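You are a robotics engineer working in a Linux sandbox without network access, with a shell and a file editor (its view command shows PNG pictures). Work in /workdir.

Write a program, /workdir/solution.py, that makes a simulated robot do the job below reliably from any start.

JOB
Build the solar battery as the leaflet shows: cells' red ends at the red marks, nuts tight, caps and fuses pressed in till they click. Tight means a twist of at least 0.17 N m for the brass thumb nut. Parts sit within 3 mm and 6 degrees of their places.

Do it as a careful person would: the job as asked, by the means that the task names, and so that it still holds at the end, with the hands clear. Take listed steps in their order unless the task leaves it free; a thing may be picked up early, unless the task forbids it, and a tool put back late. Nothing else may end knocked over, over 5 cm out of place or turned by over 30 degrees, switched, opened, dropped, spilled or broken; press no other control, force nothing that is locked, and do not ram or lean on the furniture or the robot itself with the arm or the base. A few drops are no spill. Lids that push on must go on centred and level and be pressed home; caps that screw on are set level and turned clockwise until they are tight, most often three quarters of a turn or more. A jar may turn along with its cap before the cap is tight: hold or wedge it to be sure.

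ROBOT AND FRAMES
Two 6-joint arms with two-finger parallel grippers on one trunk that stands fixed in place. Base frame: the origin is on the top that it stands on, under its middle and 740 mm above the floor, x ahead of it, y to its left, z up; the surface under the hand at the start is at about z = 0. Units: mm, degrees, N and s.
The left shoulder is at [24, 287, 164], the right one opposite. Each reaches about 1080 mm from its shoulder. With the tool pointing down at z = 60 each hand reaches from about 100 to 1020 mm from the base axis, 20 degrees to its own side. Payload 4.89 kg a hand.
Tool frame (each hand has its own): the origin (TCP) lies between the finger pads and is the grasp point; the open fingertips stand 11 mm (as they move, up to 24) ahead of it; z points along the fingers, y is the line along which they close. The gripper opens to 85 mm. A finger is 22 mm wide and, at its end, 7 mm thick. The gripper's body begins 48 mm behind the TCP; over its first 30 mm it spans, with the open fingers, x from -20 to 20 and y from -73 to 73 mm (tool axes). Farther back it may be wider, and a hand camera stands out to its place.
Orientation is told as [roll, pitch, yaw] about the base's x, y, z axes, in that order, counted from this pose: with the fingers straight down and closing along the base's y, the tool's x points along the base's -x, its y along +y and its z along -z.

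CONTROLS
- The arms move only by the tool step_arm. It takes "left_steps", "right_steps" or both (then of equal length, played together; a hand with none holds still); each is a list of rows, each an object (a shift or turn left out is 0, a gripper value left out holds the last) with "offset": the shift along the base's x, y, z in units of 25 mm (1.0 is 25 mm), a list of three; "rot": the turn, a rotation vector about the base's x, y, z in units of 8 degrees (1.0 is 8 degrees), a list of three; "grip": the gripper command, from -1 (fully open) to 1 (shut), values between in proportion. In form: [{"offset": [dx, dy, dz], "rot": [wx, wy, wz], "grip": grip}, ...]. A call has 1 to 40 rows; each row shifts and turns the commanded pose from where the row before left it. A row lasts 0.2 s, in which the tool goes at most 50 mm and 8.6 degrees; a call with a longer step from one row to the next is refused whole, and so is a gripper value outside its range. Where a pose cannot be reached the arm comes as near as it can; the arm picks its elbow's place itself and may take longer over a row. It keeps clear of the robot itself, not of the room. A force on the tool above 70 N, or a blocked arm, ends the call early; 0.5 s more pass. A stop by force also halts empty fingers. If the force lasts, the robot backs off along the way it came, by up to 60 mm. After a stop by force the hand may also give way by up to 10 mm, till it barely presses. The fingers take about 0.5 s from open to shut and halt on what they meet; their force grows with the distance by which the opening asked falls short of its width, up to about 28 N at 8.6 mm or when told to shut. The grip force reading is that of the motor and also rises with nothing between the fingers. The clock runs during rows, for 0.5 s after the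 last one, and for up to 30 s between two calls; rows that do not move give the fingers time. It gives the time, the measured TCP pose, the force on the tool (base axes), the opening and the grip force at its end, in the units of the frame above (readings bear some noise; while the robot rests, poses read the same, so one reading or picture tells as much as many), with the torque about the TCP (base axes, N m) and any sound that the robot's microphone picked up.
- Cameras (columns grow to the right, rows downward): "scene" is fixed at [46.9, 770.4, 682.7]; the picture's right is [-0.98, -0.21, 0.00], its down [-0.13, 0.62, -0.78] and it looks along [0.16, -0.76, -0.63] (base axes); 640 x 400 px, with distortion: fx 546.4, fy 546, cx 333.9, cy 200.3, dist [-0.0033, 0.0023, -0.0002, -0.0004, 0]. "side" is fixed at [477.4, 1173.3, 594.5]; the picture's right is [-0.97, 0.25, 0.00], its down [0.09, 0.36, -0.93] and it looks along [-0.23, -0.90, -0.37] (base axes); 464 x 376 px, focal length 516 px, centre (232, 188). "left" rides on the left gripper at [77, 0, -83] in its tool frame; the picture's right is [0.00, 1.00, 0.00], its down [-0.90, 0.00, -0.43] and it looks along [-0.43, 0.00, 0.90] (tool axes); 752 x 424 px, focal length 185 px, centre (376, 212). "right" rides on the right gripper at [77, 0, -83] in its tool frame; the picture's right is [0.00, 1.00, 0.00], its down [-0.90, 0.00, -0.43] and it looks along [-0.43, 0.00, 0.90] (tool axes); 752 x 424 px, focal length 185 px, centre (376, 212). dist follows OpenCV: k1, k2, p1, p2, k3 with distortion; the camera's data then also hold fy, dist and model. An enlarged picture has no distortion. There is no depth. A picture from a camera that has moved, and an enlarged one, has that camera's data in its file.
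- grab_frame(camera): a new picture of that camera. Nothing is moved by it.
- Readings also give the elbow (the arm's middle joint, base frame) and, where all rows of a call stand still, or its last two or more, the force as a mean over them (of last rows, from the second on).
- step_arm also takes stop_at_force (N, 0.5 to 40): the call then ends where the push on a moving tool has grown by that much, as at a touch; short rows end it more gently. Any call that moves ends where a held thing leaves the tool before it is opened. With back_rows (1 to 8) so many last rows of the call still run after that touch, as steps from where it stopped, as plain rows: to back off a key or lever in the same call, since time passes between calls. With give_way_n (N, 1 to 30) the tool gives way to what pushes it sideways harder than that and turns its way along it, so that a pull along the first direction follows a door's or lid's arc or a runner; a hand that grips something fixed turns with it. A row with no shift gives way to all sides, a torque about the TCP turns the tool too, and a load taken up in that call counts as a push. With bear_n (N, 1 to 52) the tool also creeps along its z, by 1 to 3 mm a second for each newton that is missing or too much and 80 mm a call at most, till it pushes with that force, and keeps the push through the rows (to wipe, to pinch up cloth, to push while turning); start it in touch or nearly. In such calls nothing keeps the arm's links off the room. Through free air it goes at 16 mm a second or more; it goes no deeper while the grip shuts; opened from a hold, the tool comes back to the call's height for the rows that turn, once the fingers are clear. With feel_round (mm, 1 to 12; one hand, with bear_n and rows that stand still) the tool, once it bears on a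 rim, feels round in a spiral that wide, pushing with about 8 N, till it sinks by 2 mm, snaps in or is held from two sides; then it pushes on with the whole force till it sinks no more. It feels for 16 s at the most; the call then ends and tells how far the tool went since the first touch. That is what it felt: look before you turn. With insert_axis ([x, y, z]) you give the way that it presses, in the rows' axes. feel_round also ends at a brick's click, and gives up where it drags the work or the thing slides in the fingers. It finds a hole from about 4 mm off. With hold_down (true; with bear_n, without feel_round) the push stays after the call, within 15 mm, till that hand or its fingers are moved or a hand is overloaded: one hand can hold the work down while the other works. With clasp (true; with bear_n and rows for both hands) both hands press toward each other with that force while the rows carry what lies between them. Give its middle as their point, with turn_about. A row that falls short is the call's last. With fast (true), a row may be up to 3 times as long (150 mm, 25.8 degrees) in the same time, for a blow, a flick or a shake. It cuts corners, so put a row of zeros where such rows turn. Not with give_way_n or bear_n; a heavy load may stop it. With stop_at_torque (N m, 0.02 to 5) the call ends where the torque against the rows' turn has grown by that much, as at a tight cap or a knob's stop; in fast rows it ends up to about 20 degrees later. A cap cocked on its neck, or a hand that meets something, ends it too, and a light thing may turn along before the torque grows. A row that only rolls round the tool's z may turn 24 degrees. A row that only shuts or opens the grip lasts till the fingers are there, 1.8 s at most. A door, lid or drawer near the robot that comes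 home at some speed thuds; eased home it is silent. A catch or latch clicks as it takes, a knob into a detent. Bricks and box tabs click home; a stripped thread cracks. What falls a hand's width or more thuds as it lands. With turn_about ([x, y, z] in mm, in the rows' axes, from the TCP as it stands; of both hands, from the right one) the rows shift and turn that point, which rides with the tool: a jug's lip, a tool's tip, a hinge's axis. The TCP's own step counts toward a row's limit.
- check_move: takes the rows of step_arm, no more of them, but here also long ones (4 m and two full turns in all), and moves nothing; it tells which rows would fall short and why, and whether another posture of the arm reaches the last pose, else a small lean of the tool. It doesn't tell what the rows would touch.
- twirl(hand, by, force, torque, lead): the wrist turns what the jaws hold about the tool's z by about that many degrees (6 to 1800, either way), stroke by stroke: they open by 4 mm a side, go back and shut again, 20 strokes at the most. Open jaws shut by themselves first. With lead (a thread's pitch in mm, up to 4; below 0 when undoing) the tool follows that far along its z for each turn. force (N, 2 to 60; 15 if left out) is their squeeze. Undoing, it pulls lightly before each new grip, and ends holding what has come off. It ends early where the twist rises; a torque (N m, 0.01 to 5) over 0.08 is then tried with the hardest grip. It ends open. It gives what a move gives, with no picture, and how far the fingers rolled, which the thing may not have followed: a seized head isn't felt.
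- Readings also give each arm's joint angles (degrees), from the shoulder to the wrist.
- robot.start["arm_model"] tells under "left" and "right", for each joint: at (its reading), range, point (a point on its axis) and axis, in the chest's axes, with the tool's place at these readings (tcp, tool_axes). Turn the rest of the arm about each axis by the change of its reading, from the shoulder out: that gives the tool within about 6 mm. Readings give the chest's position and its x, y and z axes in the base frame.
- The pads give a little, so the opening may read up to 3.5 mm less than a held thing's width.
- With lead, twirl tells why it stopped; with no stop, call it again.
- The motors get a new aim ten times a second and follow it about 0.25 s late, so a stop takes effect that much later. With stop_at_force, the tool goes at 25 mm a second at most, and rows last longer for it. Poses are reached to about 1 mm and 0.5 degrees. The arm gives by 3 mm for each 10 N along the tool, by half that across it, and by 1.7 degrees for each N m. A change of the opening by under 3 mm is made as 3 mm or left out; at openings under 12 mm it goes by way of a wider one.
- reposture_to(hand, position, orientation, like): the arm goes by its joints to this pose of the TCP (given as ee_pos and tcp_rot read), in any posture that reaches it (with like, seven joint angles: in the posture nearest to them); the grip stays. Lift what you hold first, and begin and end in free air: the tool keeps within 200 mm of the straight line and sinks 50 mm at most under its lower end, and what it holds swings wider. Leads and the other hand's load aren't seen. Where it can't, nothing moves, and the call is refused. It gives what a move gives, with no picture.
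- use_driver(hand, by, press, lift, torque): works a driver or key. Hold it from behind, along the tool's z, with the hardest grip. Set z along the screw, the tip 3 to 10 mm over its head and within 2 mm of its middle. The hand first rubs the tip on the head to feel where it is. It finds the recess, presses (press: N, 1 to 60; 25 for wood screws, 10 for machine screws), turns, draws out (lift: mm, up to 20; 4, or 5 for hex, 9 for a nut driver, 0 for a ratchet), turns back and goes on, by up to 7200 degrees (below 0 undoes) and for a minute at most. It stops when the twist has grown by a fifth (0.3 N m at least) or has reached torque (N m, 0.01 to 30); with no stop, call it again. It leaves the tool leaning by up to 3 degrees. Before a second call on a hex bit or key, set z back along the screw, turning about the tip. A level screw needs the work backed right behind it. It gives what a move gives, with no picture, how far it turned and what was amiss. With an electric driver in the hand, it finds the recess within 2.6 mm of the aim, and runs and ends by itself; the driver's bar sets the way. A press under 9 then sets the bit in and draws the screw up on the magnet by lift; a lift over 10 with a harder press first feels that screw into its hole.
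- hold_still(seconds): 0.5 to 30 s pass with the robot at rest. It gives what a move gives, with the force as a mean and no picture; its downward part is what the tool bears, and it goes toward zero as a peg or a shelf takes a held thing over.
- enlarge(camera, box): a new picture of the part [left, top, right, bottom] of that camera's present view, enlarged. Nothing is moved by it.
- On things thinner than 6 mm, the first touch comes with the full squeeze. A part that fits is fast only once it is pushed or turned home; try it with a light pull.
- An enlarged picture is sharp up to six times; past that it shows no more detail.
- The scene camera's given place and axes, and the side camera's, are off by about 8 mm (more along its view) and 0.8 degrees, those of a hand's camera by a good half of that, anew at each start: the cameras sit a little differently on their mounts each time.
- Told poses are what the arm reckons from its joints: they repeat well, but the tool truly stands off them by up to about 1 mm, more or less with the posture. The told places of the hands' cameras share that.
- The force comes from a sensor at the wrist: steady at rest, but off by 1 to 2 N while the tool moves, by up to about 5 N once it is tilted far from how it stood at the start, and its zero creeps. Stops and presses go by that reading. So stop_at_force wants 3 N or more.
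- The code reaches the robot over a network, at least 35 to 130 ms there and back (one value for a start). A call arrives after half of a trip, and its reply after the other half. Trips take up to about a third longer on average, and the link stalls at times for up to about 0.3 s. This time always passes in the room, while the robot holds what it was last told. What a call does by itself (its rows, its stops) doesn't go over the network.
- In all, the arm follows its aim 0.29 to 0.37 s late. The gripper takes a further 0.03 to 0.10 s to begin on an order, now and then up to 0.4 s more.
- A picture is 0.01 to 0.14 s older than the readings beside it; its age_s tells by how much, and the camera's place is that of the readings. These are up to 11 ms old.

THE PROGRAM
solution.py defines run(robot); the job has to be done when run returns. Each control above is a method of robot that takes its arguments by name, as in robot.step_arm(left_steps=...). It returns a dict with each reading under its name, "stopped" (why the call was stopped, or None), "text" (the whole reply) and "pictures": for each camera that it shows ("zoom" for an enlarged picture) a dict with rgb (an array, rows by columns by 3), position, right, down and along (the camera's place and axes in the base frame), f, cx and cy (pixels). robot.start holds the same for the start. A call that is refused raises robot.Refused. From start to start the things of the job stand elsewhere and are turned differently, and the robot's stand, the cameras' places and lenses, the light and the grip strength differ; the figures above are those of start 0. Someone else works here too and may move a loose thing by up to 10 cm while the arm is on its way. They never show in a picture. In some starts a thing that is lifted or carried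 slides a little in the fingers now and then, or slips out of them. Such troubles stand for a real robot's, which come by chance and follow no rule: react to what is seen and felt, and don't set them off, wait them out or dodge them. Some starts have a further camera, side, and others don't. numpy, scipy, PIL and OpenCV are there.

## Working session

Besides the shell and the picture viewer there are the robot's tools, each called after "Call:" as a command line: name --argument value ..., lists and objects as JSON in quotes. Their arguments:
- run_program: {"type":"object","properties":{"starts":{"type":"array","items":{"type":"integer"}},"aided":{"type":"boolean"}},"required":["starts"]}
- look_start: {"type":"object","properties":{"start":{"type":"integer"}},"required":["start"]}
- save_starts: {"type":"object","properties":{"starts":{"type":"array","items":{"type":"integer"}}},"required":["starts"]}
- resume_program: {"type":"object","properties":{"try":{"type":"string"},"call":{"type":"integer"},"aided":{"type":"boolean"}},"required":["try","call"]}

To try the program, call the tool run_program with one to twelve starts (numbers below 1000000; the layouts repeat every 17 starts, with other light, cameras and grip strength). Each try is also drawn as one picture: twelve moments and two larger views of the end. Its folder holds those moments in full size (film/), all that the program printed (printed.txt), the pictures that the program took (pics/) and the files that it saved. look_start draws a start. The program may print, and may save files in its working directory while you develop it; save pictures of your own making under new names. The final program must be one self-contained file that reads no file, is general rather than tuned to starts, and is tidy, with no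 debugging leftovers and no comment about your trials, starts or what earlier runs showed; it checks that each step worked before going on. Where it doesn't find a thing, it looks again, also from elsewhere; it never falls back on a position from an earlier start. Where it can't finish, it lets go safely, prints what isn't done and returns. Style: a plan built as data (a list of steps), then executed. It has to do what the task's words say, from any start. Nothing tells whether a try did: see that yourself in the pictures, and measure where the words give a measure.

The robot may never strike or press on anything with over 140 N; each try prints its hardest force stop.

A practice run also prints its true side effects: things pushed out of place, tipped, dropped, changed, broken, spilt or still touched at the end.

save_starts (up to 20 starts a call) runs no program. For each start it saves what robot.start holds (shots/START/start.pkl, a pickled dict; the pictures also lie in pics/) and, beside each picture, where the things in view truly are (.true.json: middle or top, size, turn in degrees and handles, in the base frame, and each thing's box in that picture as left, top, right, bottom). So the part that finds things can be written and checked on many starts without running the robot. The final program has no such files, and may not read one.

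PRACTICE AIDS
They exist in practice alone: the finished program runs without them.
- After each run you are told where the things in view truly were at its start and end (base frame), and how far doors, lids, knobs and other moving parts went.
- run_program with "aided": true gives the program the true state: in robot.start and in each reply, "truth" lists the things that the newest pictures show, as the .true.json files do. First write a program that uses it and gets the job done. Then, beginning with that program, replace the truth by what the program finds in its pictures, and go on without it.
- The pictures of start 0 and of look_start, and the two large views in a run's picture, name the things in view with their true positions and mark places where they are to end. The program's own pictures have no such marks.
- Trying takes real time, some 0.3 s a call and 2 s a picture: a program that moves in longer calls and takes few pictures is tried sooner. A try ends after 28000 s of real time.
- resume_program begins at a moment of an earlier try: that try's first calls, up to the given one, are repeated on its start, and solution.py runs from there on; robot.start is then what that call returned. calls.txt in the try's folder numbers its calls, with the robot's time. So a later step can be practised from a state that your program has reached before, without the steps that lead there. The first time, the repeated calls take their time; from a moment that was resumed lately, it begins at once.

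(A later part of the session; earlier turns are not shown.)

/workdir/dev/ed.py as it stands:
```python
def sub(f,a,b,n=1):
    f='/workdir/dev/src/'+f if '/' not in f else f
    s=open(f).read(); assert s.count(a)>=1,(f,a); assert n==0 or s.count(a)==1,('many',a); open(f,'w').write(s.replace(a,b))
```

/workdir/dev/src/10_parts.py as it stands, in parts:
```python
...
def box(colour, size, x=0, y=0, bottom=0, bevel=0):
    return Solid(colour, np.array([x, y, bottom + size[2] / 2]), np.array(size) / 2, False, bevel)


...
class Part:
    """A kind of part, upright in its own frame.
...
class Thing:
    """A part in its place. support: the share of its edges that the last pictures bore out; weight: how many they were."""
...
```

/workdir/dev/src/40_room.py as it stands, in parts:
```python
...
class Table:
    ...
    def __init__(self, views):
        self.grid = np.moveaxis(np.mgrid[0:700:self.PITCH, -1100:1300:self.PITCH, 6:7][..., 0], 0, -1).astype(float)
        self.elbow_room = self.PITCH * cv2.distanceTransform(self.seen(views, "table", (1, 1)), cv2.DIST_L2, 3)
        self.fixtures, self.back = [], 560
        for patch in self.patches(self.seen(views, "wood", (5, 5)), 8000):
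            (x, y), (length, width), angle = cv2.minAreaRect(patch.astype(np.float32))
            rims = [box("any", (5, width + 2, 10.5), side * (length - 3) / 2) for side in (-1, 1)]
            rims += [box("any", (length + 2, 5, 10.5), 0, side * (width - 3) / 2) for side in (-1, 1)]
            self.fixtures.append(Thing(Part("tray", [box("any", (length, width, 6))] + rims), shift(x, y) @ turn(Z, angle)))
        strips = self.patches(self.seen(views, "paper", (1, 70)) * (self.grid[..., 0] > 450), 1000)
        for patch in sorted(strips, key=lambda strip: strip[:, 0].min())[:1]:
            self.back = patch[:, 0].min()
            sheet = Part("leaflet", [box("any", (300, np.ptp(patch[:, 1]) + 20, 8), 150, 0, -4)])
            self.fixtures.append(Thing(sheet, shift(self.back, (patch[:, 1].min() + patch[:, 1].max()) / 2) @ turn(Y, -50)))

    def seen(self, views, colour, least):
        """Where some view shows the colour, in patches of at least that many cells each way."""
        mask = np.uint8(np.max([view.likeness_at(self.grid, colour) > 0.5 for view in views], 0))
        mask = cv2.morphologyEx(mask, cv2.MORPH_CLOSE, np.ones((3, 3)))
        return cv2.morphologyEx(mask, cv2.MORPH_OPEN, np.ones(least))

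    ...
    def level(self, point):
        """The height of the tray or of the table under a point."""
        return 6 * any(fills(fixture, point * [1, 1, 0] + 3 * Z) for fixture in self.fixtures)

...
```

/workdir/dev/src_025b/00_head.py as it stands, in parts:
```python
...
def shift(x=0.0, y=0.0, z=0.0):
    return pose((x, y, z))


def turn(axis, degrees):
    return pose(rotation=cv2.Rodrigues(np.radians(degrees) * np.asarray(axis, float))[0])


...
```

```bash
cd /workdir/dev && python3 - <<'E'
from ed import sub
sub('40_room.py','self.seen(views, "paper", (1, 70))','self.seen(views, "paper", (1, 88))')
sub('40_room.py','''            self.fixtures.append(Thing(Part("tray", [box("any", (length, width, 6))] + rims), shift(x, y) @ turn(Z, angle)))
''','''            if not self.level(x * X + y * Y):
                self.fixtures.append(Thing(Part("tray", [box("any", (length, width, 6))] + rims), shift(x, y) @ turn(Z, angle)))
''')
E
cat mk.sh dv.py | head -60; cat t36.py; cat trace.py
```

```text
#!/bin/sh
# mk.sh [steps] [drop probability]: dev build with tracer
cd /workdir; cat dev/src/*.py dev/trace.py > solution.py; [ -n "$1" ] && echo "DEV_STEPS=$1" >> solution.py; [ -n "$2" ] && echo "DEV_DROP=$2" >> solution.py; python3 -m py_compile solution.py
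"""offline helpers: load logs as Views, overlays"""
import pickle,sys,glob,time,numpy as np,cv2
sys.path.insert(0,'/workdir/dev')
from mont import mont,gam
for f in sorted(glob.glob('/workdir/dev/src/*.py')): exec(compile(open(f).read(),f,'exec'))
class FakeArm: pass
def load(path):
    L=pickle.load(open(path,'rb')); arms={}; V=[]
    for z in L:
        h=z['hand']; r=z['read']; T=pose(r[h+'_ee_pos'],Rotation.from_euler('xyz',r[h+'_tcp_rot'],degrees=True).as_matrix())@TOOL_DOWN
        if h not in arms: a=arms[h]=FakeArm(); a.name=h; a.mount=inverse(T)@camera_frame(z); a.table_colour=np.float32([90,95,90])
        a=arms[h]; a.pose=T; a.width=r[h+'_gripper_width']; v=View(a,z); v.tag=z.get('tag'); v.truth=z.get('truth') or []; V.append(v)
    for h,a in arms.items(): a.table_colour=table_colour([v.rgb for v in V if v.arm is a])
    return V,arms
def draw(v,things,k=1,crop=None,others=None,group=False):
    im=gam(v.rgb); pts=[]
    for t in ([things] if group else [[t] for t in things]):
        o=Outline(v,t,[x for x in (others or things) if x not in t])
        if len(o.points): pts+=[(u,w) for u,w in zip(v.project(apply(t[0].pose,o.points)),o.weights)]
    off=np.zeros(2)
    if crop is not None:
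        c,r=crop; c=np.clip(v.project(c).astype(int),r,v.size-r); off=c-r; im=im[c[1]-r:c[1]+r,c[0]-r:c[0]+r]
    im=np.ascontiguousarray(cv2.resize(im,None,fx=k,fy=k,interpolation=cv2.INTER_CUBIC))
    for u,w in pts:
        u=(u-off+.5)*k-.5
        if abs(u).max()<3000: cv2.circle(im,(int(u[0]*16),int(u[1]*16)),14,(0,255,0) if w==1 else (255,255,0),-1,cv2.LINE_AA,4)
    return im
NAMES={'battery base':BASE,'blue battery cell':CELL,'red busbar':RED_BUSBAR,'orange busbar':ORANGE_BUSBAR,'black busbar':BLACK_BUSBAR,'white clamp bar':BAR,'clear terminal guard':GUARD,'brass thumb nut':NUT,'red post cap':RED_CAP,'black post cap':BLACK_CAP,'green fuse':GREEN_FUSE,'yellow fuse':YELLOW_FUSE}
def truth_things(items):
    d={(t['name'],tuple(np.round(np.array(t['centre'])/8))):t for t in items if t['name'] in NAMES}
    return [Thing(NAMES[t['name']],shift(*t['centre'])@turn(Z,t['yaw'])@shift(*-NAMES[t['name']].centre)) for t in d.values()]
D=lambda t:f"{t.part.name}({t.centre[0]:.1f},{t.centre[1]:.1f},{t.centre[2]:.1f} t{t.tilt:.0f} y{np.degrees(np.arctan2(t.pose[1,0],t.pose[0,0])):.0f} q{t.support:.2f} w{t.weight:.0f})"
def drawq(v,group,others,k=1,reach=1):
    """edge points coloured by how well they are borne out (green good, red bad), with the found edge"""
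    im=np.ascontiguousarray(cv2.resize(gam(v.rgb),None,fx=k,fy=k,interpolation=cv2.INTER_CUBIC)); o=Outline(v,group,others)
    if len(o.points):
        o.measure(group[0].pose,reach); m,p,_=o.misses(group[0].pose); near=np.exp(-0.5*(m/np.hypot(0.6,0.8/v.scale(p)))**2)
        for u,f,w,a,b,c in zip(v.project(p),o.found,o.weights,near,o.strength,o.agreement):
            col=(0,255,0) if a*b*(.3+.7*c)>.6 else (255,0,0) if b<.6 else (0,0,255) if a<.7 else (0,255,255)
            u,f=(u+.5)*k-.5,(f+.5)*k-.5; cv2.line(im,tuple(np.int32(u*16)),tuple(np.int32(f*16)),col,1,cv2.LINE_AA,4); cv2.circle(im,tuple(np.int32(u*16)),30 if w==1 else 14,col,-1,cv2.LINE_AA,4)
    return im
"""planner regression: every choose event of runs, with noise; chain until the seat is reached"""
from tr import *
import glob,time
rng=np.random.default_rng(int(sys.argv[2]) if len(sys.argv)>2 else 0)
def chain(j,step,th,depth=5):
    out=[]
    for _ in range(depth):
        c=j.choose(step,th)
        if c is None:
            way=j.surroundings(th).to_open(th)
            if way is None: return out+['NONE']
            out.append(f'drag{norm(way[2]):.0f}/{leans(way[1]):.0f}'); th.pose=shift(*way[2])@th.pose
        elif c.staged: out.append(f'stage{c.cost:.1f}/w{c.width:.0f}'); th.pose=shift(z=-Thing(th.part,c.target).corners[:,2].min())@c.target
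        else: return out+[f'seat{c.cost:.1f}']
    return out+['LOOP']
if __name__=='__main__':
  for d in sorted(glob.glob('/workdir/runs/'+sys.argv[1])):
    name=d.split('/')[-1]; R=Run(name); j=None; seen=set()
    for n,w in R.E:
        if n!='choose' or len(w['mounted']) in seen: continue
        seen.add(len(w['mounted'])); nm,p,q=w['loose'][-1]
        if j is None: j=off_job(R,w)
        A,j.loose=R.things(w); j.base=A[0]; j.mounted={next(s for s in PLAN if s.label==l):t for (l,_,_),t in zip(w['mounted'],A[1:])}
        th=j.loose[-1]; step=PLAN[len(j.mounted)]
        if th.part is not step.part or (th.part in (CELL,) and th.tilt<5): continue
        j.room.mind(j.assembly+[Thing(step.part,j.seat(step))])
        th.pose=moved(th.pose,rng.normal(size=6)*[.7,.7,.4,1,1,2]); c0=th.centre; t0=th.tilt; t=time.time()
        r=chain(j,step,th)
        if len(r)>2 or not r[-1].startswith('seat') or 'drag' in r[0] or float(r[-1][4:])>8: print(name[9:],'L',int(name[9:])%17,step.label,c0.round(),round(t0),r,round(time.time()-t,1),flush=True)


# ================================================================ dev tracer (not part of the final program)
import pickle, time, traceback, os
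_T = {'views': [], 'events': [], 'calls': 0, 't0': time.time(), 'job': None}
_log = open('trace.txt', 'w')
def P(*a, out=False):
    line = ' '.join(np.array2string(np.round(x, 1), separator=',', suppress_small=True).replace(' ', '') if isinstance(x, np.ndarray) else f'{x:.2f}' if isinstance(x, (float, np.floating)) else str(x) for x in a)
    _log.write(f"[c{_T['calls']} v{len(_T['views'])}] {line}\n"); _log.flush()
    if out: print(f"[c{_T['calls']}] " + line)
def D(t): return f"{t.part.name}({t.centre[0]:.1f},{t.centre[1]:.1f},{t.centre[2]:.1f} t{t.tilt:.0f} y{np.degrees(np.arctan2(t.pose[1,0],t.pose[0,0])):.0f} q{t.support:.2f})"
def _world():
    j = _T['job']
    return dict(base=j.base and j.base.pose, mounted=[(s.label, t.part.name, t.pose) for s, t in j.mounted.items()], loose=[(t.part.name, t.pose, t.support) for t in j.loose],
                mounts={a.name: a.mount for a in j.arms}, colours={a.name: a.table_colour for a in j.arms}, shunned={a.name: list(a.shunned) for a in j.arms},
                fixtures=[(t.part.name, [(s.colour, s.centre, s.half) for s in t.part.solids], t.pose) for t in j.table.fixtures] if j.table else [], sides=j.room.sides, span=j.span,
                calls=_T['calls'], nviews=len(_T['views']))
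def _dump(): pickle.dump({k: _T[k] for k in ('views', 'events')}, open('trace.pkl', 'wb'))
def _wrap(cls, name, after=None, before=None):
    f = getattr(cls, name)
    def g(self, *a, **k):
        if before: before(self, *a, **k)
        t = time.process_time()
        try: r = f(self, *a, **k)
        except Trouble as e:
            P('  !', name, e); raise
        except Exception:
            if name == 'attempt': P('EXC', traceback.format_exc()[-1200:], out=True)
            raise
        finally:
            if cls is not Arm: _T['events'].append((name, _world()))
        if after: after(self, r, time.process_time() - t, *a, **k)
        return r
    setattr(cls, name, g)
_view_init = View.__init__
def _vi(self, arm, picture):
    _view_init(self, arm, picture); _T['calls'] += 1
    _T['views'].append(dict(call=_T['calls'], hand=arm.name, tool=self.tool, width=arm.width, f=picture['f'], cx=picture['cx'], cy=picture['cy'], world=_world(), by=traceback.extract_stack()[-3].name,
                            told=inverse(arm.pose) @ camera_frame(picture)))
View.__init__ = _vi
def _called(arm, r, t, control, **k):
    _T['calls'] += 1; r = arm.reply; n = arm.name
    extra = [l.replace('the force on the tool changed by as much as was asked', 'FORCE')[:170] for l in r['text'].split('\n') if not l.startswith(('left_', 'right_', 'chest', 'clock', 'left joints', 'right joints'))]
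    opts = {a: b for a, b in k.items() if not a.endswith('steps') and a not in ('insert_axis', 'hand')}
    P('    ', n[0], control[:5], len(k.get(n + '_steps', [])), opts or '', np.array(r[n + '_ee_pos']), np.array(r[n + '_tcp_rot']), 'F', np.array(r[n + '_ft_force']), 'w', r[n + '_gripper_width'], *extra)
_wrap(Arm, 'call', _called)
_wrap(Arm, 'reaches', lambda a, r, t, tools: (_T.update(calls=_T['calls'] + 1), r or P('  refused', a.name, tools[-1][:3, 3], a.robot.check_move(**{a.name + '_steps': a.rows(tools, 4000, 360)})['text'][:200], _T.update(calls=_T['calls'] + 1))))
_wrap(Job, 'survey', lambda j, r, t: P('survey', f'cpu{t:.0f}', D(j.base), 'back', j.table.back, len(j.table.fixtures), '\n   ' + '\n   '.join(D(x) for x in j.loose)))
_wrap(Job, 'calibrate', lambda j, r, t, a: P('calibrate', a.name, a.calibrated, step_between([v for v in _T['views'] if v['hand'] == a.name][0]['told'], a.mount) * 1, D(j.base)))
_wrap(Job, 'attempt', lambda j, r, t, s: (P('attempt done', r, f'cpu{t:.0f}'), _dump()), lambda j, s: (P('==', s.label), _dump()))
_wrap(Job, 'inspect', lambda j, r, t, th, *a: P('  inspect', D(th), '->', D(r), f'cpu{t:.1f}'))
_wrap(Job, 'choose', lambda j, r, t, s, th: P('  choose None') if r is None else P('  choose', r.arm.name, 'cost', r.cost, 'staged' * r.staged, 'lean', float(leans(th.pose @ r.grip)), float(leans(r.target @ r.grip)), 'open', r.opening, 'to', r.target[:3, 3], f'cpu{t:.1f}'))
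_wrap(Job, 'pick', lambda j, r, t, th, c: P('  picked', D(th), 'w', c.arm.width))
def _pre_line(j, s, th, c): _T['grip'], _T['base'] = c.grip, j.base.pose
_wrap(Job, 'line_up', lambda j, r, t, s, th, c: P('  line_up base', step_between(_T['base'], j.base.pose), j.base.support, 'inhand', step_between(inverse(_T['grip']), inverse(c.grip)), th.support, 'tool', r[:3, 3]), _pre_line)
_wrap(Job, 'check', lambda j, r, t, s, th, a=None: P('  check', r, th.support, 'base', step_between(_T['base'], j.base.pose), j.base.support), lambda j, *a: _T.update(base=j.base.pose))
_wrap(Job, 'drag', lambda j, r, t, th: P('  drag', r, D(th), f'cpu{t:.1f}'))
_wrap(Job, 'seek', lambda j, r, t, s, th: P('  seek done', len(j.loose)), lambda j, s, th: P('  seek', D(th)))
_rng = None
_carry_to, _move = Job.carry_to, Arm.follow
def _ct(j, target):
    global _rng
    if 'DEV_DROP' in globals() and not _T.get('recovering'):
        _rng = _rng or np.random.default_rng(int(abs(j.base.pose[0, 3]) * 1e4))
        key = (len(j.mounted), 'n')
        if _T.get(key, 0) < 2 and _rng.random() < DEV_DROP: _T['drop'] = True; _T[key] = _T.get(key, 0) + 1
    try: return _carry_to(j, target)
    finally: _T['drop'] = False
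def _mv(arm, tools, pace=45, **k):
    if _T.get('drop') and pace == 30 and _T['job'].held and _T['job'].held[1].arm is arm:
        _T['drop'] = False
        rows = arm.rows(tools, 30, 8.2); left = np.cumsum([25 * norm(np.array(r['offset'])) for r in rows][::-1])[::-1]
        at = left[0] * _rng.random() if _rng.random() < 0.7 else min(left[0], 170) * _rng.random()
        cut = int(np.clip((left > at).sum(), 1, len(rows) - 1)); rows = rows[:cut + 2]
        rows[cut - 1]['grip'] = grip_command(arm.width + 12)
        P('  INJECT', at, left[0])
        for i in range(0, len(rows), 40): arm.step(rows[i:i + 40], stop_at_force=30)
        arm.aim, arm.landings = arm.pose, 1
        arm.grip(0)
        raise Trouble('what was held has slipped out')
    return _move(arm, tools, pace, **k)
Job.carry_to, Arm.follow = _ct, _mv
_recover, _install = Job.put_back, Job.install
def _rec(j):
    _T['recovering'] = True
    try: return _recover(j)
    finally: _T['recovering'] = False
def _ins(j, s):
    r = _install(j, s)
    if not r and 'DEV_DROP' in globals(): P('FAILED', s.label, out=True); j.put_back(); return s.part is not CELL
    return r
Job.put_back, Job.install = _rec, _ins
_run, _init = run, Job.__init__
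def _ji(self, robot): _T['job'] = self; _init(self, robot)
Job.__init__ = _ji
def run(robot):
    if 'DEV_STEPS' in globals(): PLAN[:] = [PLAN[i] for i in DEV_STEPS]
    try: _run(robot)
    except BaseException:
        P(traceback.format_exc()[-1500:], out=True)
    finally:
        _dump(); import resource
        P('real', round(time.time() - _T['t0']), 'cpu', round(time.process_time()), 'MB', resource.getrusage(resource.RUSAGE_SELF).ru_maxrss // 1024, 'robot', max(a.reply['clock'] for a in _T['job'].arms), out=True)
```

```bash
cd /workdir/dev && cat src/00_head.py src/10_parts.py src/20_arm.py
```

```text
"""Builds the solar battery: cells, clamp bar, busbars, thumb nuts, caps, fuses and guard.

Lengths are in mm, angles in degrees, poses are 4 x 4 matrices in the robot's base frame.
Parts are found by fitting solid models to the pictures of the two hand cameras.
"""
import contextlib
import dataclasses
import functools
import itertools
from dataclasses import dataclass

import cv2
import numpy as np
from scipy.ndimage import maximum_filter1d
from scipy.spatial.transform import Rotation

X, Y, Z = np.eye(3)
TOOL_DOWN = np.diag([-1.0, 1.0, -1.0, 1.0])


class Trouble(Exception):
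    """An attempt went wrong in a way that a fresh look and another attempt may mend."""


# ---------------------------------------------------------------- geometry

def pose(position=(0, 0, 0), rotation=None):
    result = np.eye(4)
    result[:3, 3] = position
    if rotation is not None:
        result[:3, :3] = rotation
    return result


def shift(x=0.0, y=0.0, z=0.0):
    return pose((x, y, z))


def turn(axis, degrees):
    return pose(rotation=cv2.Rodrigues(np.radians(degrees) * np.asarray(axis, float))[0])


def inverse(frame):
    return pose(-frame[:3, 3] @ frame[:3, :3], frame[:3, :3].T)


def apply(frame, points):
    return np.asarray(points, float) @ frame[:3, :3].T + frame[:3, 3]


def apply_each(frames, points):
    return points @ np.swapaxes(frames[:, :3, :3], 1, 2) + frames[:, None, :3, 3]


def moved(frame, step):
    """The frame shifted by step[:3] and turned about its own origin by the rotation vector step[3:]."""
    return pose(frame[:3, 3] + step[:3], turn(step[3:], 1)[:3, :3] @ frame[:3, :3])


def step_between(start, end):
    rotation = Rotation.from_matrix(end[:3, :3] @ start[:3, :3].T)
    return np.r_[end[:3, 3] - start[:3, 3], rotation.as_rotvec(degrees=True)]


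def norm(vectors):
    return np.linalg.norm(vectors, axis=-1)


def unit(vectors):
    return vectors / np.maximum(norm(vectors), 1e-9)[..., None]


def angle_between(a, b):
    return np.degrees(np.arccos(np.clip(np.sum(unit(a) * unit(b), axis=-1), -1, 1)))

# ---------------------------------------------------------------- the parts

@dataclass
class Solid:
    """A box, or an upright cylinder, of one colour. bevel: the radius to which its edges are rounded."""
    colour: str
    centre: np.ndarray
    half: np.ndarray
    round: bool = False
    bevel: float = 0.0

    @property
    def corners(self):
        if self.round:
            spin = np.radians(np.arange(0, 360, 30))
            outline = np.c_[np.cos(spin), np.sin(spin)]
        else:
            outline = np.array([(1, 1), (1, -1), (-1, -1), (-1, 1)])
        return self.centre + self.half * np.array([(x, y, z) for x, y in outline for z in (-1, 1)])


def box(colour, size, x=0, y=0, bottom=0, bevel=0):
    return Solid(colour, np.array([x, y, bottom + size[2] / 2]), np.array(size) / 2, False, bevel)


def disc(colour, diameter, height, x=0, y=0, bottom=0):
    return Solid(colour, np.array([x, y, bottom + height / 2]), np.array([diameter, diameter, height]) / 2, True)


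@dataclass
class Pinch:
    """Two opposite faces by which a part can be held: those of this box across this axis. risk: a cost for a poor hold."""
    faces: Solid
    axis: int
    risk: float = 0.0


@dataclass(eq=False)
class Part:
    """A kind of part, upright in its own frame.

    spots: patches of colour that give it away in a picture, each with its middle.
    symmetry: how many turns about z leave it looking the same.
    rests: the part's axes that may point up when it lies loose, the handier ones first.
    """
    name: str
    solids: list
    spots: list = ()
    symmetry: int = 1
    rests: tuple = (Z,)
    pinches: tuple = ()

    def __post_init__(self):
        self.corners = np.vstack([solid.corners for solid in self.solids])
        self.centre = (self.corners.min(0) + self.corners.max(0)) / 2
        self.radius = norm(self.corners - self.centre).max()


@dataclass(eq=False)
class Thing:
    """A part in its place. support: the share of its edges that the last pictures bore out; weight: how many they were."""
    part: Part
    pose: np.ndarray
    support: float = 0.0
    weight: float = 0.0

    @property
    def tilt(self):
        return angle_between(self.pose[:3, 2], Z)

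    @property
    def rest(self):
        """The number of the part's rest that comes nearest to how it lies."""
        return np.argmax((self.pose[2, :3] @ turns_of(self.part)[:, :3, :3] @ np.transpose(self.part.rests)).max(0))

    @property
    def centre(self):
        return apply(self.pose, self.part.centre)

    @property
    def corners(self):
        return apply(self.pose, self.part.corners)


@functools.lru_cache(None)
def turns_of(part):
    """The turns that leave the part looking the same."""
    return np.array([turn(Z, spin) for spin in np.arange(0, 360, 360 / part.symmetry)])


PAINT = 0.1
ROUND = 24


def end_block(colour, sign):
    x = 109 * sign
    return [box(colour, (42, 116, 12), x, 0, 72), box("grey", (46, 124, 36), 111 * sign, 0, 36),
            disc("brass", 18, 4, 104 * sign, 33 * sign, 84), disc("brass", 5.8, 13.3, 104 * sign, 33 * sign, 88),
            disc("any", 5, 11, 104 * sign, 0, 84), box("black", (23, 3.7, PAINT), x, -36 * sign, 84)]


def terminal(colour, sign):
    return [box(colour, (31, 32.5, 0.8), 0, 32.2 * sign, 75.2), disc("steel", 18, 3, 0, 33 * sign, 76),
            disc("any", 5.8, 11.3, 0, 33 * sign, 79)]


def busbar(colour):
    sleeve, strip = box(colour, (24, 19, 9), bottom=1, bevel=2), box("copper", (70, 18, 2.5))
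    holes = [disc("any", 7.2, PAINT, x, 0, z) for x in (-26, 26) for z in (2.5, -PAINT)]
    return Part(f"{colour} busbar", [sleeve, strip, box(colour, (20, 11, PAINT), bottom=-PAINT)] + holes,
                [(colour, (0, 0, 6)), ("copper", (23, 0, 1))], 2, (Z, Y, -Z),
                (Pinch(sleeve, 1), Pinch(box(colour, (24, 19, 10)), 2), Pinch(strip, 0)))


def cap(colour):
    body = disc(colour, 20, 17.5)
    return Part(f"{colour} cap", [body, disc("any", 7, PAINT, bottom=-PAINT)], [(colour, (0, 0, 10))], ROUND, (Z, Y, -Z),
                (Pinch(body, 0), Pinch(box(colour, (16, 16, 17.5)), 2, 1)))


def fuse(colour):
    body = box(colour, (28, 9, 22), bevel=1.7)
    blade = [box("steel", (22, 3, 7.5), bottom=-7.5), box("steel", (19, 1, 3.5), bottom=-11)]
    return Part(f"{colour} fuse", [body] + blade, [(colour, (0, 0, 11))], 2, (Y, X, Z, -Z),
                (Pinch(body, 1), Pinch(body, 0), Pinch(box(colour, (19, 4, 33), bottom=-11), 2, 6)))


BASE = Part("base", end_block("red", -1) + end_block("black", 1) + [box("grey", (268, 124, 36))]
            + [box("any", (35.2, 101.2, PAINT), x, 0, 36) for x in (-52, 0, 52)]
            + [box("red", (34, 11.4, PAINT), x, y, 36) for x, y in ((-52, -56.3), (0, 56.3), (52, -56.3))],
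            [("red", (-109, 0, 84))])
CELL_CASE = box("blue", (34, 100, 75.2), bevel=2)
CELL = Part("cell", [CELL_CASE] + terminal("red", -1) + terminal("black", 1),
            [("red", (0, -32, 76)), ("blue", (0, 0, 38))], 1, (Z, Y, -Y, X, -X),
            (Pinch(box("blue", (34, 60, 40), bottom=36), 0), Pinch(box("blue", (34, 30, 76)), 2)))
BAR = Part("clamp bar", [box("any", (226, 18, 10 - PAINT)), box("white", (226, 18, PAINT), bottom=10 - PAINT)]
           + [disc("any", 6.6, PAINT, x, 0, 10) for x in (-104, 104)],
           [("white", (0, 0, 10))], 2, (Z,), [Pinch(box("any", (30, 18, 10), x), 1) for x in (0, -50, 50, -85, 85)])
NUT_HEAD, NUT_COLLAR = disc("brass", 23.2, 8.5, bottom=9.5), disc("brass", 13, 9.5)
NUT = Part("thumb nut", [NUT_HEAD, NUT_COLLAR, disc("any", 7, PAINT, bottom=18)],
           [("brass", (0, 0, 12))], ROUND, (Z, Y, -Z),
           (Pinch(NUT_HEAD, 0), Pinch(NUT_COLLAR, 0), Pinch(box("brass", (11, 11, 18)), 2, 2)))
GUARD_HANDLE = box("black", (60, 16, 19), bottom=50, bevel=2.5)
GUARD = Part("guard", [GUARD_HANDLE, box("clear", (268, 124, 50))], [("black", (0, 0, 60))], 2, (Z,),
             (Pinch(GUARD_HANDLE, 1),))
RED_BUSBAR, ORANGE_BUSBAR, BLACK_BUSBAR = busbar("red"), busbar("orange"), busbar("black")
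RED_CAP, BLACK_CAP = cap("red"), cap("black")
GREEN_FUSE, YELLOW_FUSE = fuse("green"), fuse("yellow")
FAMILIES = ((GUARD, BAR, CELL), (RED_BUSBAR, ORANGE_BUSBAR, BLACK_BUSBAR), (NUT, RED_CAP, BLACK_CAP, GREEN_FUSE, YELLOW_FUSE))


def fingertip(opening):
    """How far ahead of the TCP the fingertips stand."""
    return np.sqrt(57.5 ** 2 - (opening / 2 - 5.6) ** 2) - 33


@functools.lru_cache(None)
def gripper(opening):
    tip, gap = fingertip(opening), opening / 2
    solids = [box("any", (40, 126 + opening / 4, 36), 0, 0, -84), disc("any", 80, 70, 0, 0, -150),
              box("any", (26, 34, 46), -44, 0, -124), box("any", (50, 46, 54), 75, 0, -122)]
    for sign in (-1, 1):
        solids += [box("any", (22, 7, 37), 0, sign * (gap + 3.5), tip - 37),
                   box("any", (15, 6, 30.5), 0, sign * (gap + 10), tip - 37),
                   box("any", (28, 14, 15), 0, sign * (gap + 14), tip - 37),
                   box("any", (40, 33, 24), 0, sign * (gap + 15.5), tip - 57),
                   box("any", (40, 30, 20), 0, sign * (39 + opening / 4), -54)]
    return Part("gripper", solids)


# ---------------------------------------------------------------- the plan

@dataclass(eq=False)
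class Step:
    """A part and its seat in the base's frame.

    entry: how far above its seat the part first meets the base. let_go: the height under which it has surely gone in.
    finish: what is done to it then. aside: how far to the side the part is held, for the camera to see its seat.
    """
    label: str
    part: Part
    seat: np.ndarray
    entry: float
    let_go: float = 5.0
    finish: str = ""
    aside: float = 0.0


PLAN = [
    Step("first cell", CELL, shift(-52, 0, 9), 27),
    Step("middle cell", CELL, shift(0, 0, 9) @ turn(Z, 180), 27),
    Step("last cell", CELL, shift(52, 0, 9), 27),
    Step("clamp bar", BAR, shift(0, 0, 84), 11),
    Step("red busbar", RED_BUSBAR, shift(-78, -33, 88), 14),
    Step("first orange busbar", ORANGE_BUSBAR, shift(-26, 33, 88), 12),
    Step("second orange busbar", ORANGE_BUSBAR, shift(26, -33, 88), 12),
    Step("black busbar", BLACK_BUSBAR, shift(78, 33, 88), 14),
    *[Step(f"nut {number + 1}", NUT, shift(x, y, 90.3), 9.7, 7.2, "tighten")
      for number, (x, y) in enumerate(itertools.product((-52, 0, 52), (-33, 33)))],
    Step("red cap", RED_CAP, shift(-104, -33, 91.2), 10.8, 5, "press"),
    Step("black cap", BLACK_CAP, shift(104, 33, 91.2), 10.8, 5, "press"),
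    Step("green fuse", GREEN_FUSE, shift(-109, 36, 84), 12, 8, "press"),
    Step("yellow fuse", YELLOW_FUSE, shift(109, -36, 84), 12, 8, "press"),
    Step("guard", GUARD, shift(0, 0, 71.2), 13, 3, aside=150),
]

# ---------------------------------------------------------------- arms

LINK_BALLS = ((3, 72), (3, 70), (8, 70), (2, 62), (7, 52), (3, 55), (2, 55), (3, 50))
HAND_BALLS = np.array([(0, 0, -90, 50), (0, 0, 0, 25), (0, 50, -50, 30), (0, -50, -50, 30), (80, 0, -96, 30)])
BALL_RADII = np.r_[[radius for count, radius in LINK_BALLS for _ in range(count)], HAND_BALLS[:, 3]]
TRUNK, LIMB, OUTER, WRIST, HAND = slice(0, 14), slice(8, None), slice(18, None), slice(22, 31), slice(27, None)


def gaps(balls, others, mine=slice(None), theirs=slice(None)):
    """The least distance between two sets of an arm's balls, for each pose."""
    mine_at, theirs_at = balls[..., mine, :], others[..., theirs, :]
    apart = np.sqrt(abs(np.sum(mine_at ** 2, -1)[..., None] + np.sum(theirs_at ** 2, -1)[..., None, :]
                        - 2 * mine_at @ np.swapaxes(theirs_at, -1, -2)))
    return (apart - BALL_RADII[mine, None] - BALL_RADII[theirs]).min((-1, -2))


class Arm:
    """One arm: its kinematics in the elbow-up posture, its readings and its moves."""

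    def __init__(self, robot, name):
        self.robot, self.name = robot, name
        self.side = 1 if name == "left" else -1
        model, chest = robot.start["arm_model"][name], np.array(robot.start["chest position"])
        joints, across = np.array(model["point"]) + chest, np.array(model["axis"][1])
        flat = joints - np.outer((joints - joints[0]) @ across, across)
        self.root = joints[0]
        self.shoulder_offset = abs((joints[1] - joints[0]) @ across)
        self.wrist_offset = abs((joints[6] - joints[0]) @ across)
        self.upper_arm, self.forearm = norm(flat[3] - flat[1]), norm(flat[4] - flat[3])
        self.wrist_link = abs((joints[6] - joints[5]) @ model["axis"][5])
        self.tool_length = abs((model["tcp"] + chest - joints[5]) @ model["axis"][6])
        self.reply, self.clicked, self.calibrated = robot.start, False, False
        self.table_colour, self.shunned, self.most_swing = None, [], 160
        self.aim, self.landings = self.pose, 1
        self.mount = inverse(self.pose) @ camera_frame(robot.start["pictures"][name])
        self.focal = robot.start["pictures"][name]["f"]
        self.picture_size = np.array(robot.start["pictures"][name]["rgb"].shape[1::-1])

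    def reading(self, key):
        return self.reply[f"{self.name}_{key}"]

    @property
    def pose(self):
        rotation = Rotation.from_euler("xyz", self.reading("tcp_rot"), degrees=True).as_matrix()
        return pose(self.reading("ee_pos"), rotation) @ TOOL_DOWN

    @property
    def width(self):
        return self.reading("gripper_width")

    def is_at(self, tool):
        return norm(step_between(self.aim, tool)) < 5

    def posture(self, tools):
        """For tool poses (n, 4, 4): the angles (swing, pitch, lean, roll), the links' corners and what is in reach."""
        along = tools[:, :3, 2]
        wrist = tools[:, :3, 3] - self.tool_length * along
        out = wrist - self.root
        radius = norm(out[:, :2])
        swing = np.arctan2(out[:, 1], out[:, 0]) + self.side * np.arcsin(np.minimum(self.wrist_offset / radius, 1))
        ahead = np.c_[np.cos(swing), np.sin(swing), 0 * swing]
        across = np.cross(Z, ahead)
        link = unit(np.cross(along, across))
        pitch = np.arctan2(link[:, 2], np.sum(link * ahead, 1))
        lean = np.arcsin(np.clip(np.sum(along * across, 1), -1, 1))
        back = -tools[:, :3, 0]
        roll = np.arctan2(np.sum(back * np.cross(link, along), 1), np.sum(back * link, 1))
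        knuckle = wrist - self.wrist_link * link
        reach, rise = np.sum((knuckle - self.root) * ahead, 1), knuckle[:, 2] - self.root[2]
        span = np.hypot(reach, rise)
        spread = (self.upper_arm ** 2 + span ** 2 - self.forearm ** 2) / (2 * self.upper_arm * span)
        slope = np.arctan2(rise, reach) + np.arccos(np.clip(spread, -1, 1))
        elbow = self.root + self.upper_arm * (np.cos(slope)[:, None] * ahead + np.sin(slope)[:, None] * Z)
        offset = -self.side * across
        corners = np.stack([self.root * [1, 1, 0] + 0 * wrist, self.root + 0 * wrist,
                            self.root + self.shoulder_offset * offset, elbow + self.shoulder_offset * offset, elbow,
                            knuckle - self.wrist_offset * offset, knuckle, wrist,
                            wrist + (self.tool_length - 110) * along], 1)
        angles = np.degrees(np.c_[swing, pitch, lean, roll])
        in_reach = ((radius > self.wrist_offset + 25) & (span > 155) & (span < self.upper_arm + self.forearm - 12)
                    & (abs(angles) < [160, 80, 70, 166]).all(1) & (self.side * angles[:, 0] < self.most_swing))
        return angles, corners, in_reach

    def balls(self, tools):
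        """The middles of balls that fill the arm and the hand at each tool pose; their radii are BALL_RADII."""
        corners = self.posture(tools)[1]
        links = [corners[:, link] + share * (corners[:, link + 1] - corners[:, link])
                 for link, (count, _) in enumerate(LINK_BALLS) for share in np.arange(1, count + 1) / count]
        return np.concatenate([np.stack(links, 1), apply_each(tools, HAND_BALLS[:, :3])], 1)

    def path(self, start, end, count=12):
        """Tool poses from start to end that swing round the arm's axis and keep the wrist within its range."""
        angles = self.posture(np.array([start, end]))[0]
        places = [apply(turn(Z, -swing), tool[:3, 3] - self.root) for tool, swing in zip((start, end), angles[:, 0])]
        tools = []
        for share in np.linspace(0, 1, count + 1)[1:]:
            swing, pitch, lean, roll = angles[0] + share * (angles[1] - angles[0])
            place = places[0] + share * (places[1] - places[0])
            tools.append(shift(*self.root) @ turn(Z, swing) @ shift(*place)
                         @ turn(Y, -pitch) @ turn(X, lean) @ turn(Z, roll) @ TOOL_DOWN)
        return tools

    def rows(self, tools, pace, twist):
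        rows, last = [], self.aim
        for tool in tools:
            step = step_between(last, tool)
            count = max(1, int(np.ceil(max(norm(step[:3]) / pace, norm(step[3:]) / twist))))
            rows += [{"offset": list(step[:3] / count / 25), "rot": list(step[3:] / count / 8)} for _ in range(count)]
            last = tool
        return rows

    def call(self, control, **arguments):
        try:
            self.reply = getattr(self.robot, control)(**arguments)
        except self.robot.Refused as refusal:
            raise Trouble(str(refusal)) from refusal
        self.clicked |= any(sound in str(self.reply.get("heard")) for sound in ("snap", "click"))

    def step(self, rows, **options):
        self.call("step_arm", **{f"{self.name}_steps": rows}, **options)

    def reaches(self, tools):
        """Asks the robot whether the arm can go through the poses."""
        return "fall short" not in self.robot.check_move(**{f"{self.name}_steps": self.rows(tools, 4000, 360)})["text"]

    def follow(self, tools, pace=45, opening=None, **options):
        """Moves through the poses, pace mm to a row; tells whether the last one was reached without a stop."""
        rows = self.rows(tools, pace, 8.2)
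        if opening is not None:
            rows[0]["grip"] = grip_command(opening)
        for first in range(0, len(rows), 40):
            self.step(rows[first:first + 40], **options)
            if self.reply["stopped"] or "out of reach" in self.reply["text"]:
                self.aim, self.landings = self.pose, 1
                if "left the tool" in self.reply["text"]:
                    raise Trouble("what was held has slipped out")
                return False
        miss = step_between(tools[-1], self.pose)
        self.landings = self.landings + 1 if norm(miss[:3]) < 1.5 else 1
        self.aim = moved(tools[-1], miss / min(self.landings, 4))
        return True

    def move(self, tools, **options):
        if not self.follow(tools, **options):
            raise Trouble(f"the {self.name} hand was stopped on its way")

    def lower(self, tool, force, pace=3):
        """Goes gently to a pose; tells whether it met something before."""
        return not self.follow([tool], pace, stop_at_force=force)

    def bear(self, force, seconds, slide=0 * X, **options):
        """Pushes straight down with that force, shifting by slide meanwhile."""
        count = min(round(5 * seconds), 40)
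        self.step([{"offset": list(slide / count / 25)}] * count, bear_n=force, insert_axis=[0, 0, -1], **options)
        self.aim, self.landings = shift(z=-0.45 * max(self.reading("ft_force")[2], 0)) @ self.pose, 0

    def twirl(self, torque, lead):
        """Turns what is between the jaws clockwise for a while; tells whether that torque was reached."""
        self.call("twirl", hand=self.name, by=1080, force=25, torque=torque, lead=lead)
        self.aim, self.landings = self.pose, 0
        if self.reply["stopped"] and "torque" not in self.reply["stopped"]:
            raise Trouble(self.reply["stopped"])
        return bool(self.reply["stopped"])

    def grip(self, opening):
        self.step([{"grip": grip_command(opening)}])

    def viewpoint(self, target, height, yaw, ahead, aside, tilt=0):
        """The tool pose from which the camera, that high above the target, has it at these bearings."""
        tool = turn(Z, yaw) @ turn(Y, tilt) @ TOOL_DOWN
        ray = apply(tool, (-np.tan(np.radians(ahead)), np.tan(np.radians(aside)), 1))
        return shift(*target + ray * height / ray[2] - apply(tool, self.mount[:3, 3])) @ tool

    def picture(self, points, margin=12):
        """A picture enlarged so far that it just shows the points."""
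        local = apply(inverse(self.pose @ self.mount), points)
        pixels = self.picture_size / 2 + self.focal * local[:, :2] / np.maximum(local[:, 2:], 10)
        low, high = np.clip([pixels.min(0), pixels.max(0)], 0, self.picture_size)
        needed = high - low + 2 * margin * self.focal / np.median(local[:, 2])
        half = self.picture_size / 2 * np.clip(max(needed / self.picture_size), 1 / 6, 0.99)
        middle = np.clip((low + high) / 2, half, self.picture_size - half)
        reply = self.robot.enlarge(camera=self.name, box=[round(each) for each in np.r_[middle - half, middle + half]])
        return View(self, reply["pictures"]["zoom"])


def grip_command(opening):
    return float(np.clip(1 - 2 * opening / 85, -1, 1))
```

```bash
cd /workdir/dev && ./mk.sh '[0,1,2,3,4,8,14,16,18]'; (nice -n 19 python3 t36.py '023_*' 0 > /tmp/t36.txt 2>&1 &)
```

```text
(no output)
```

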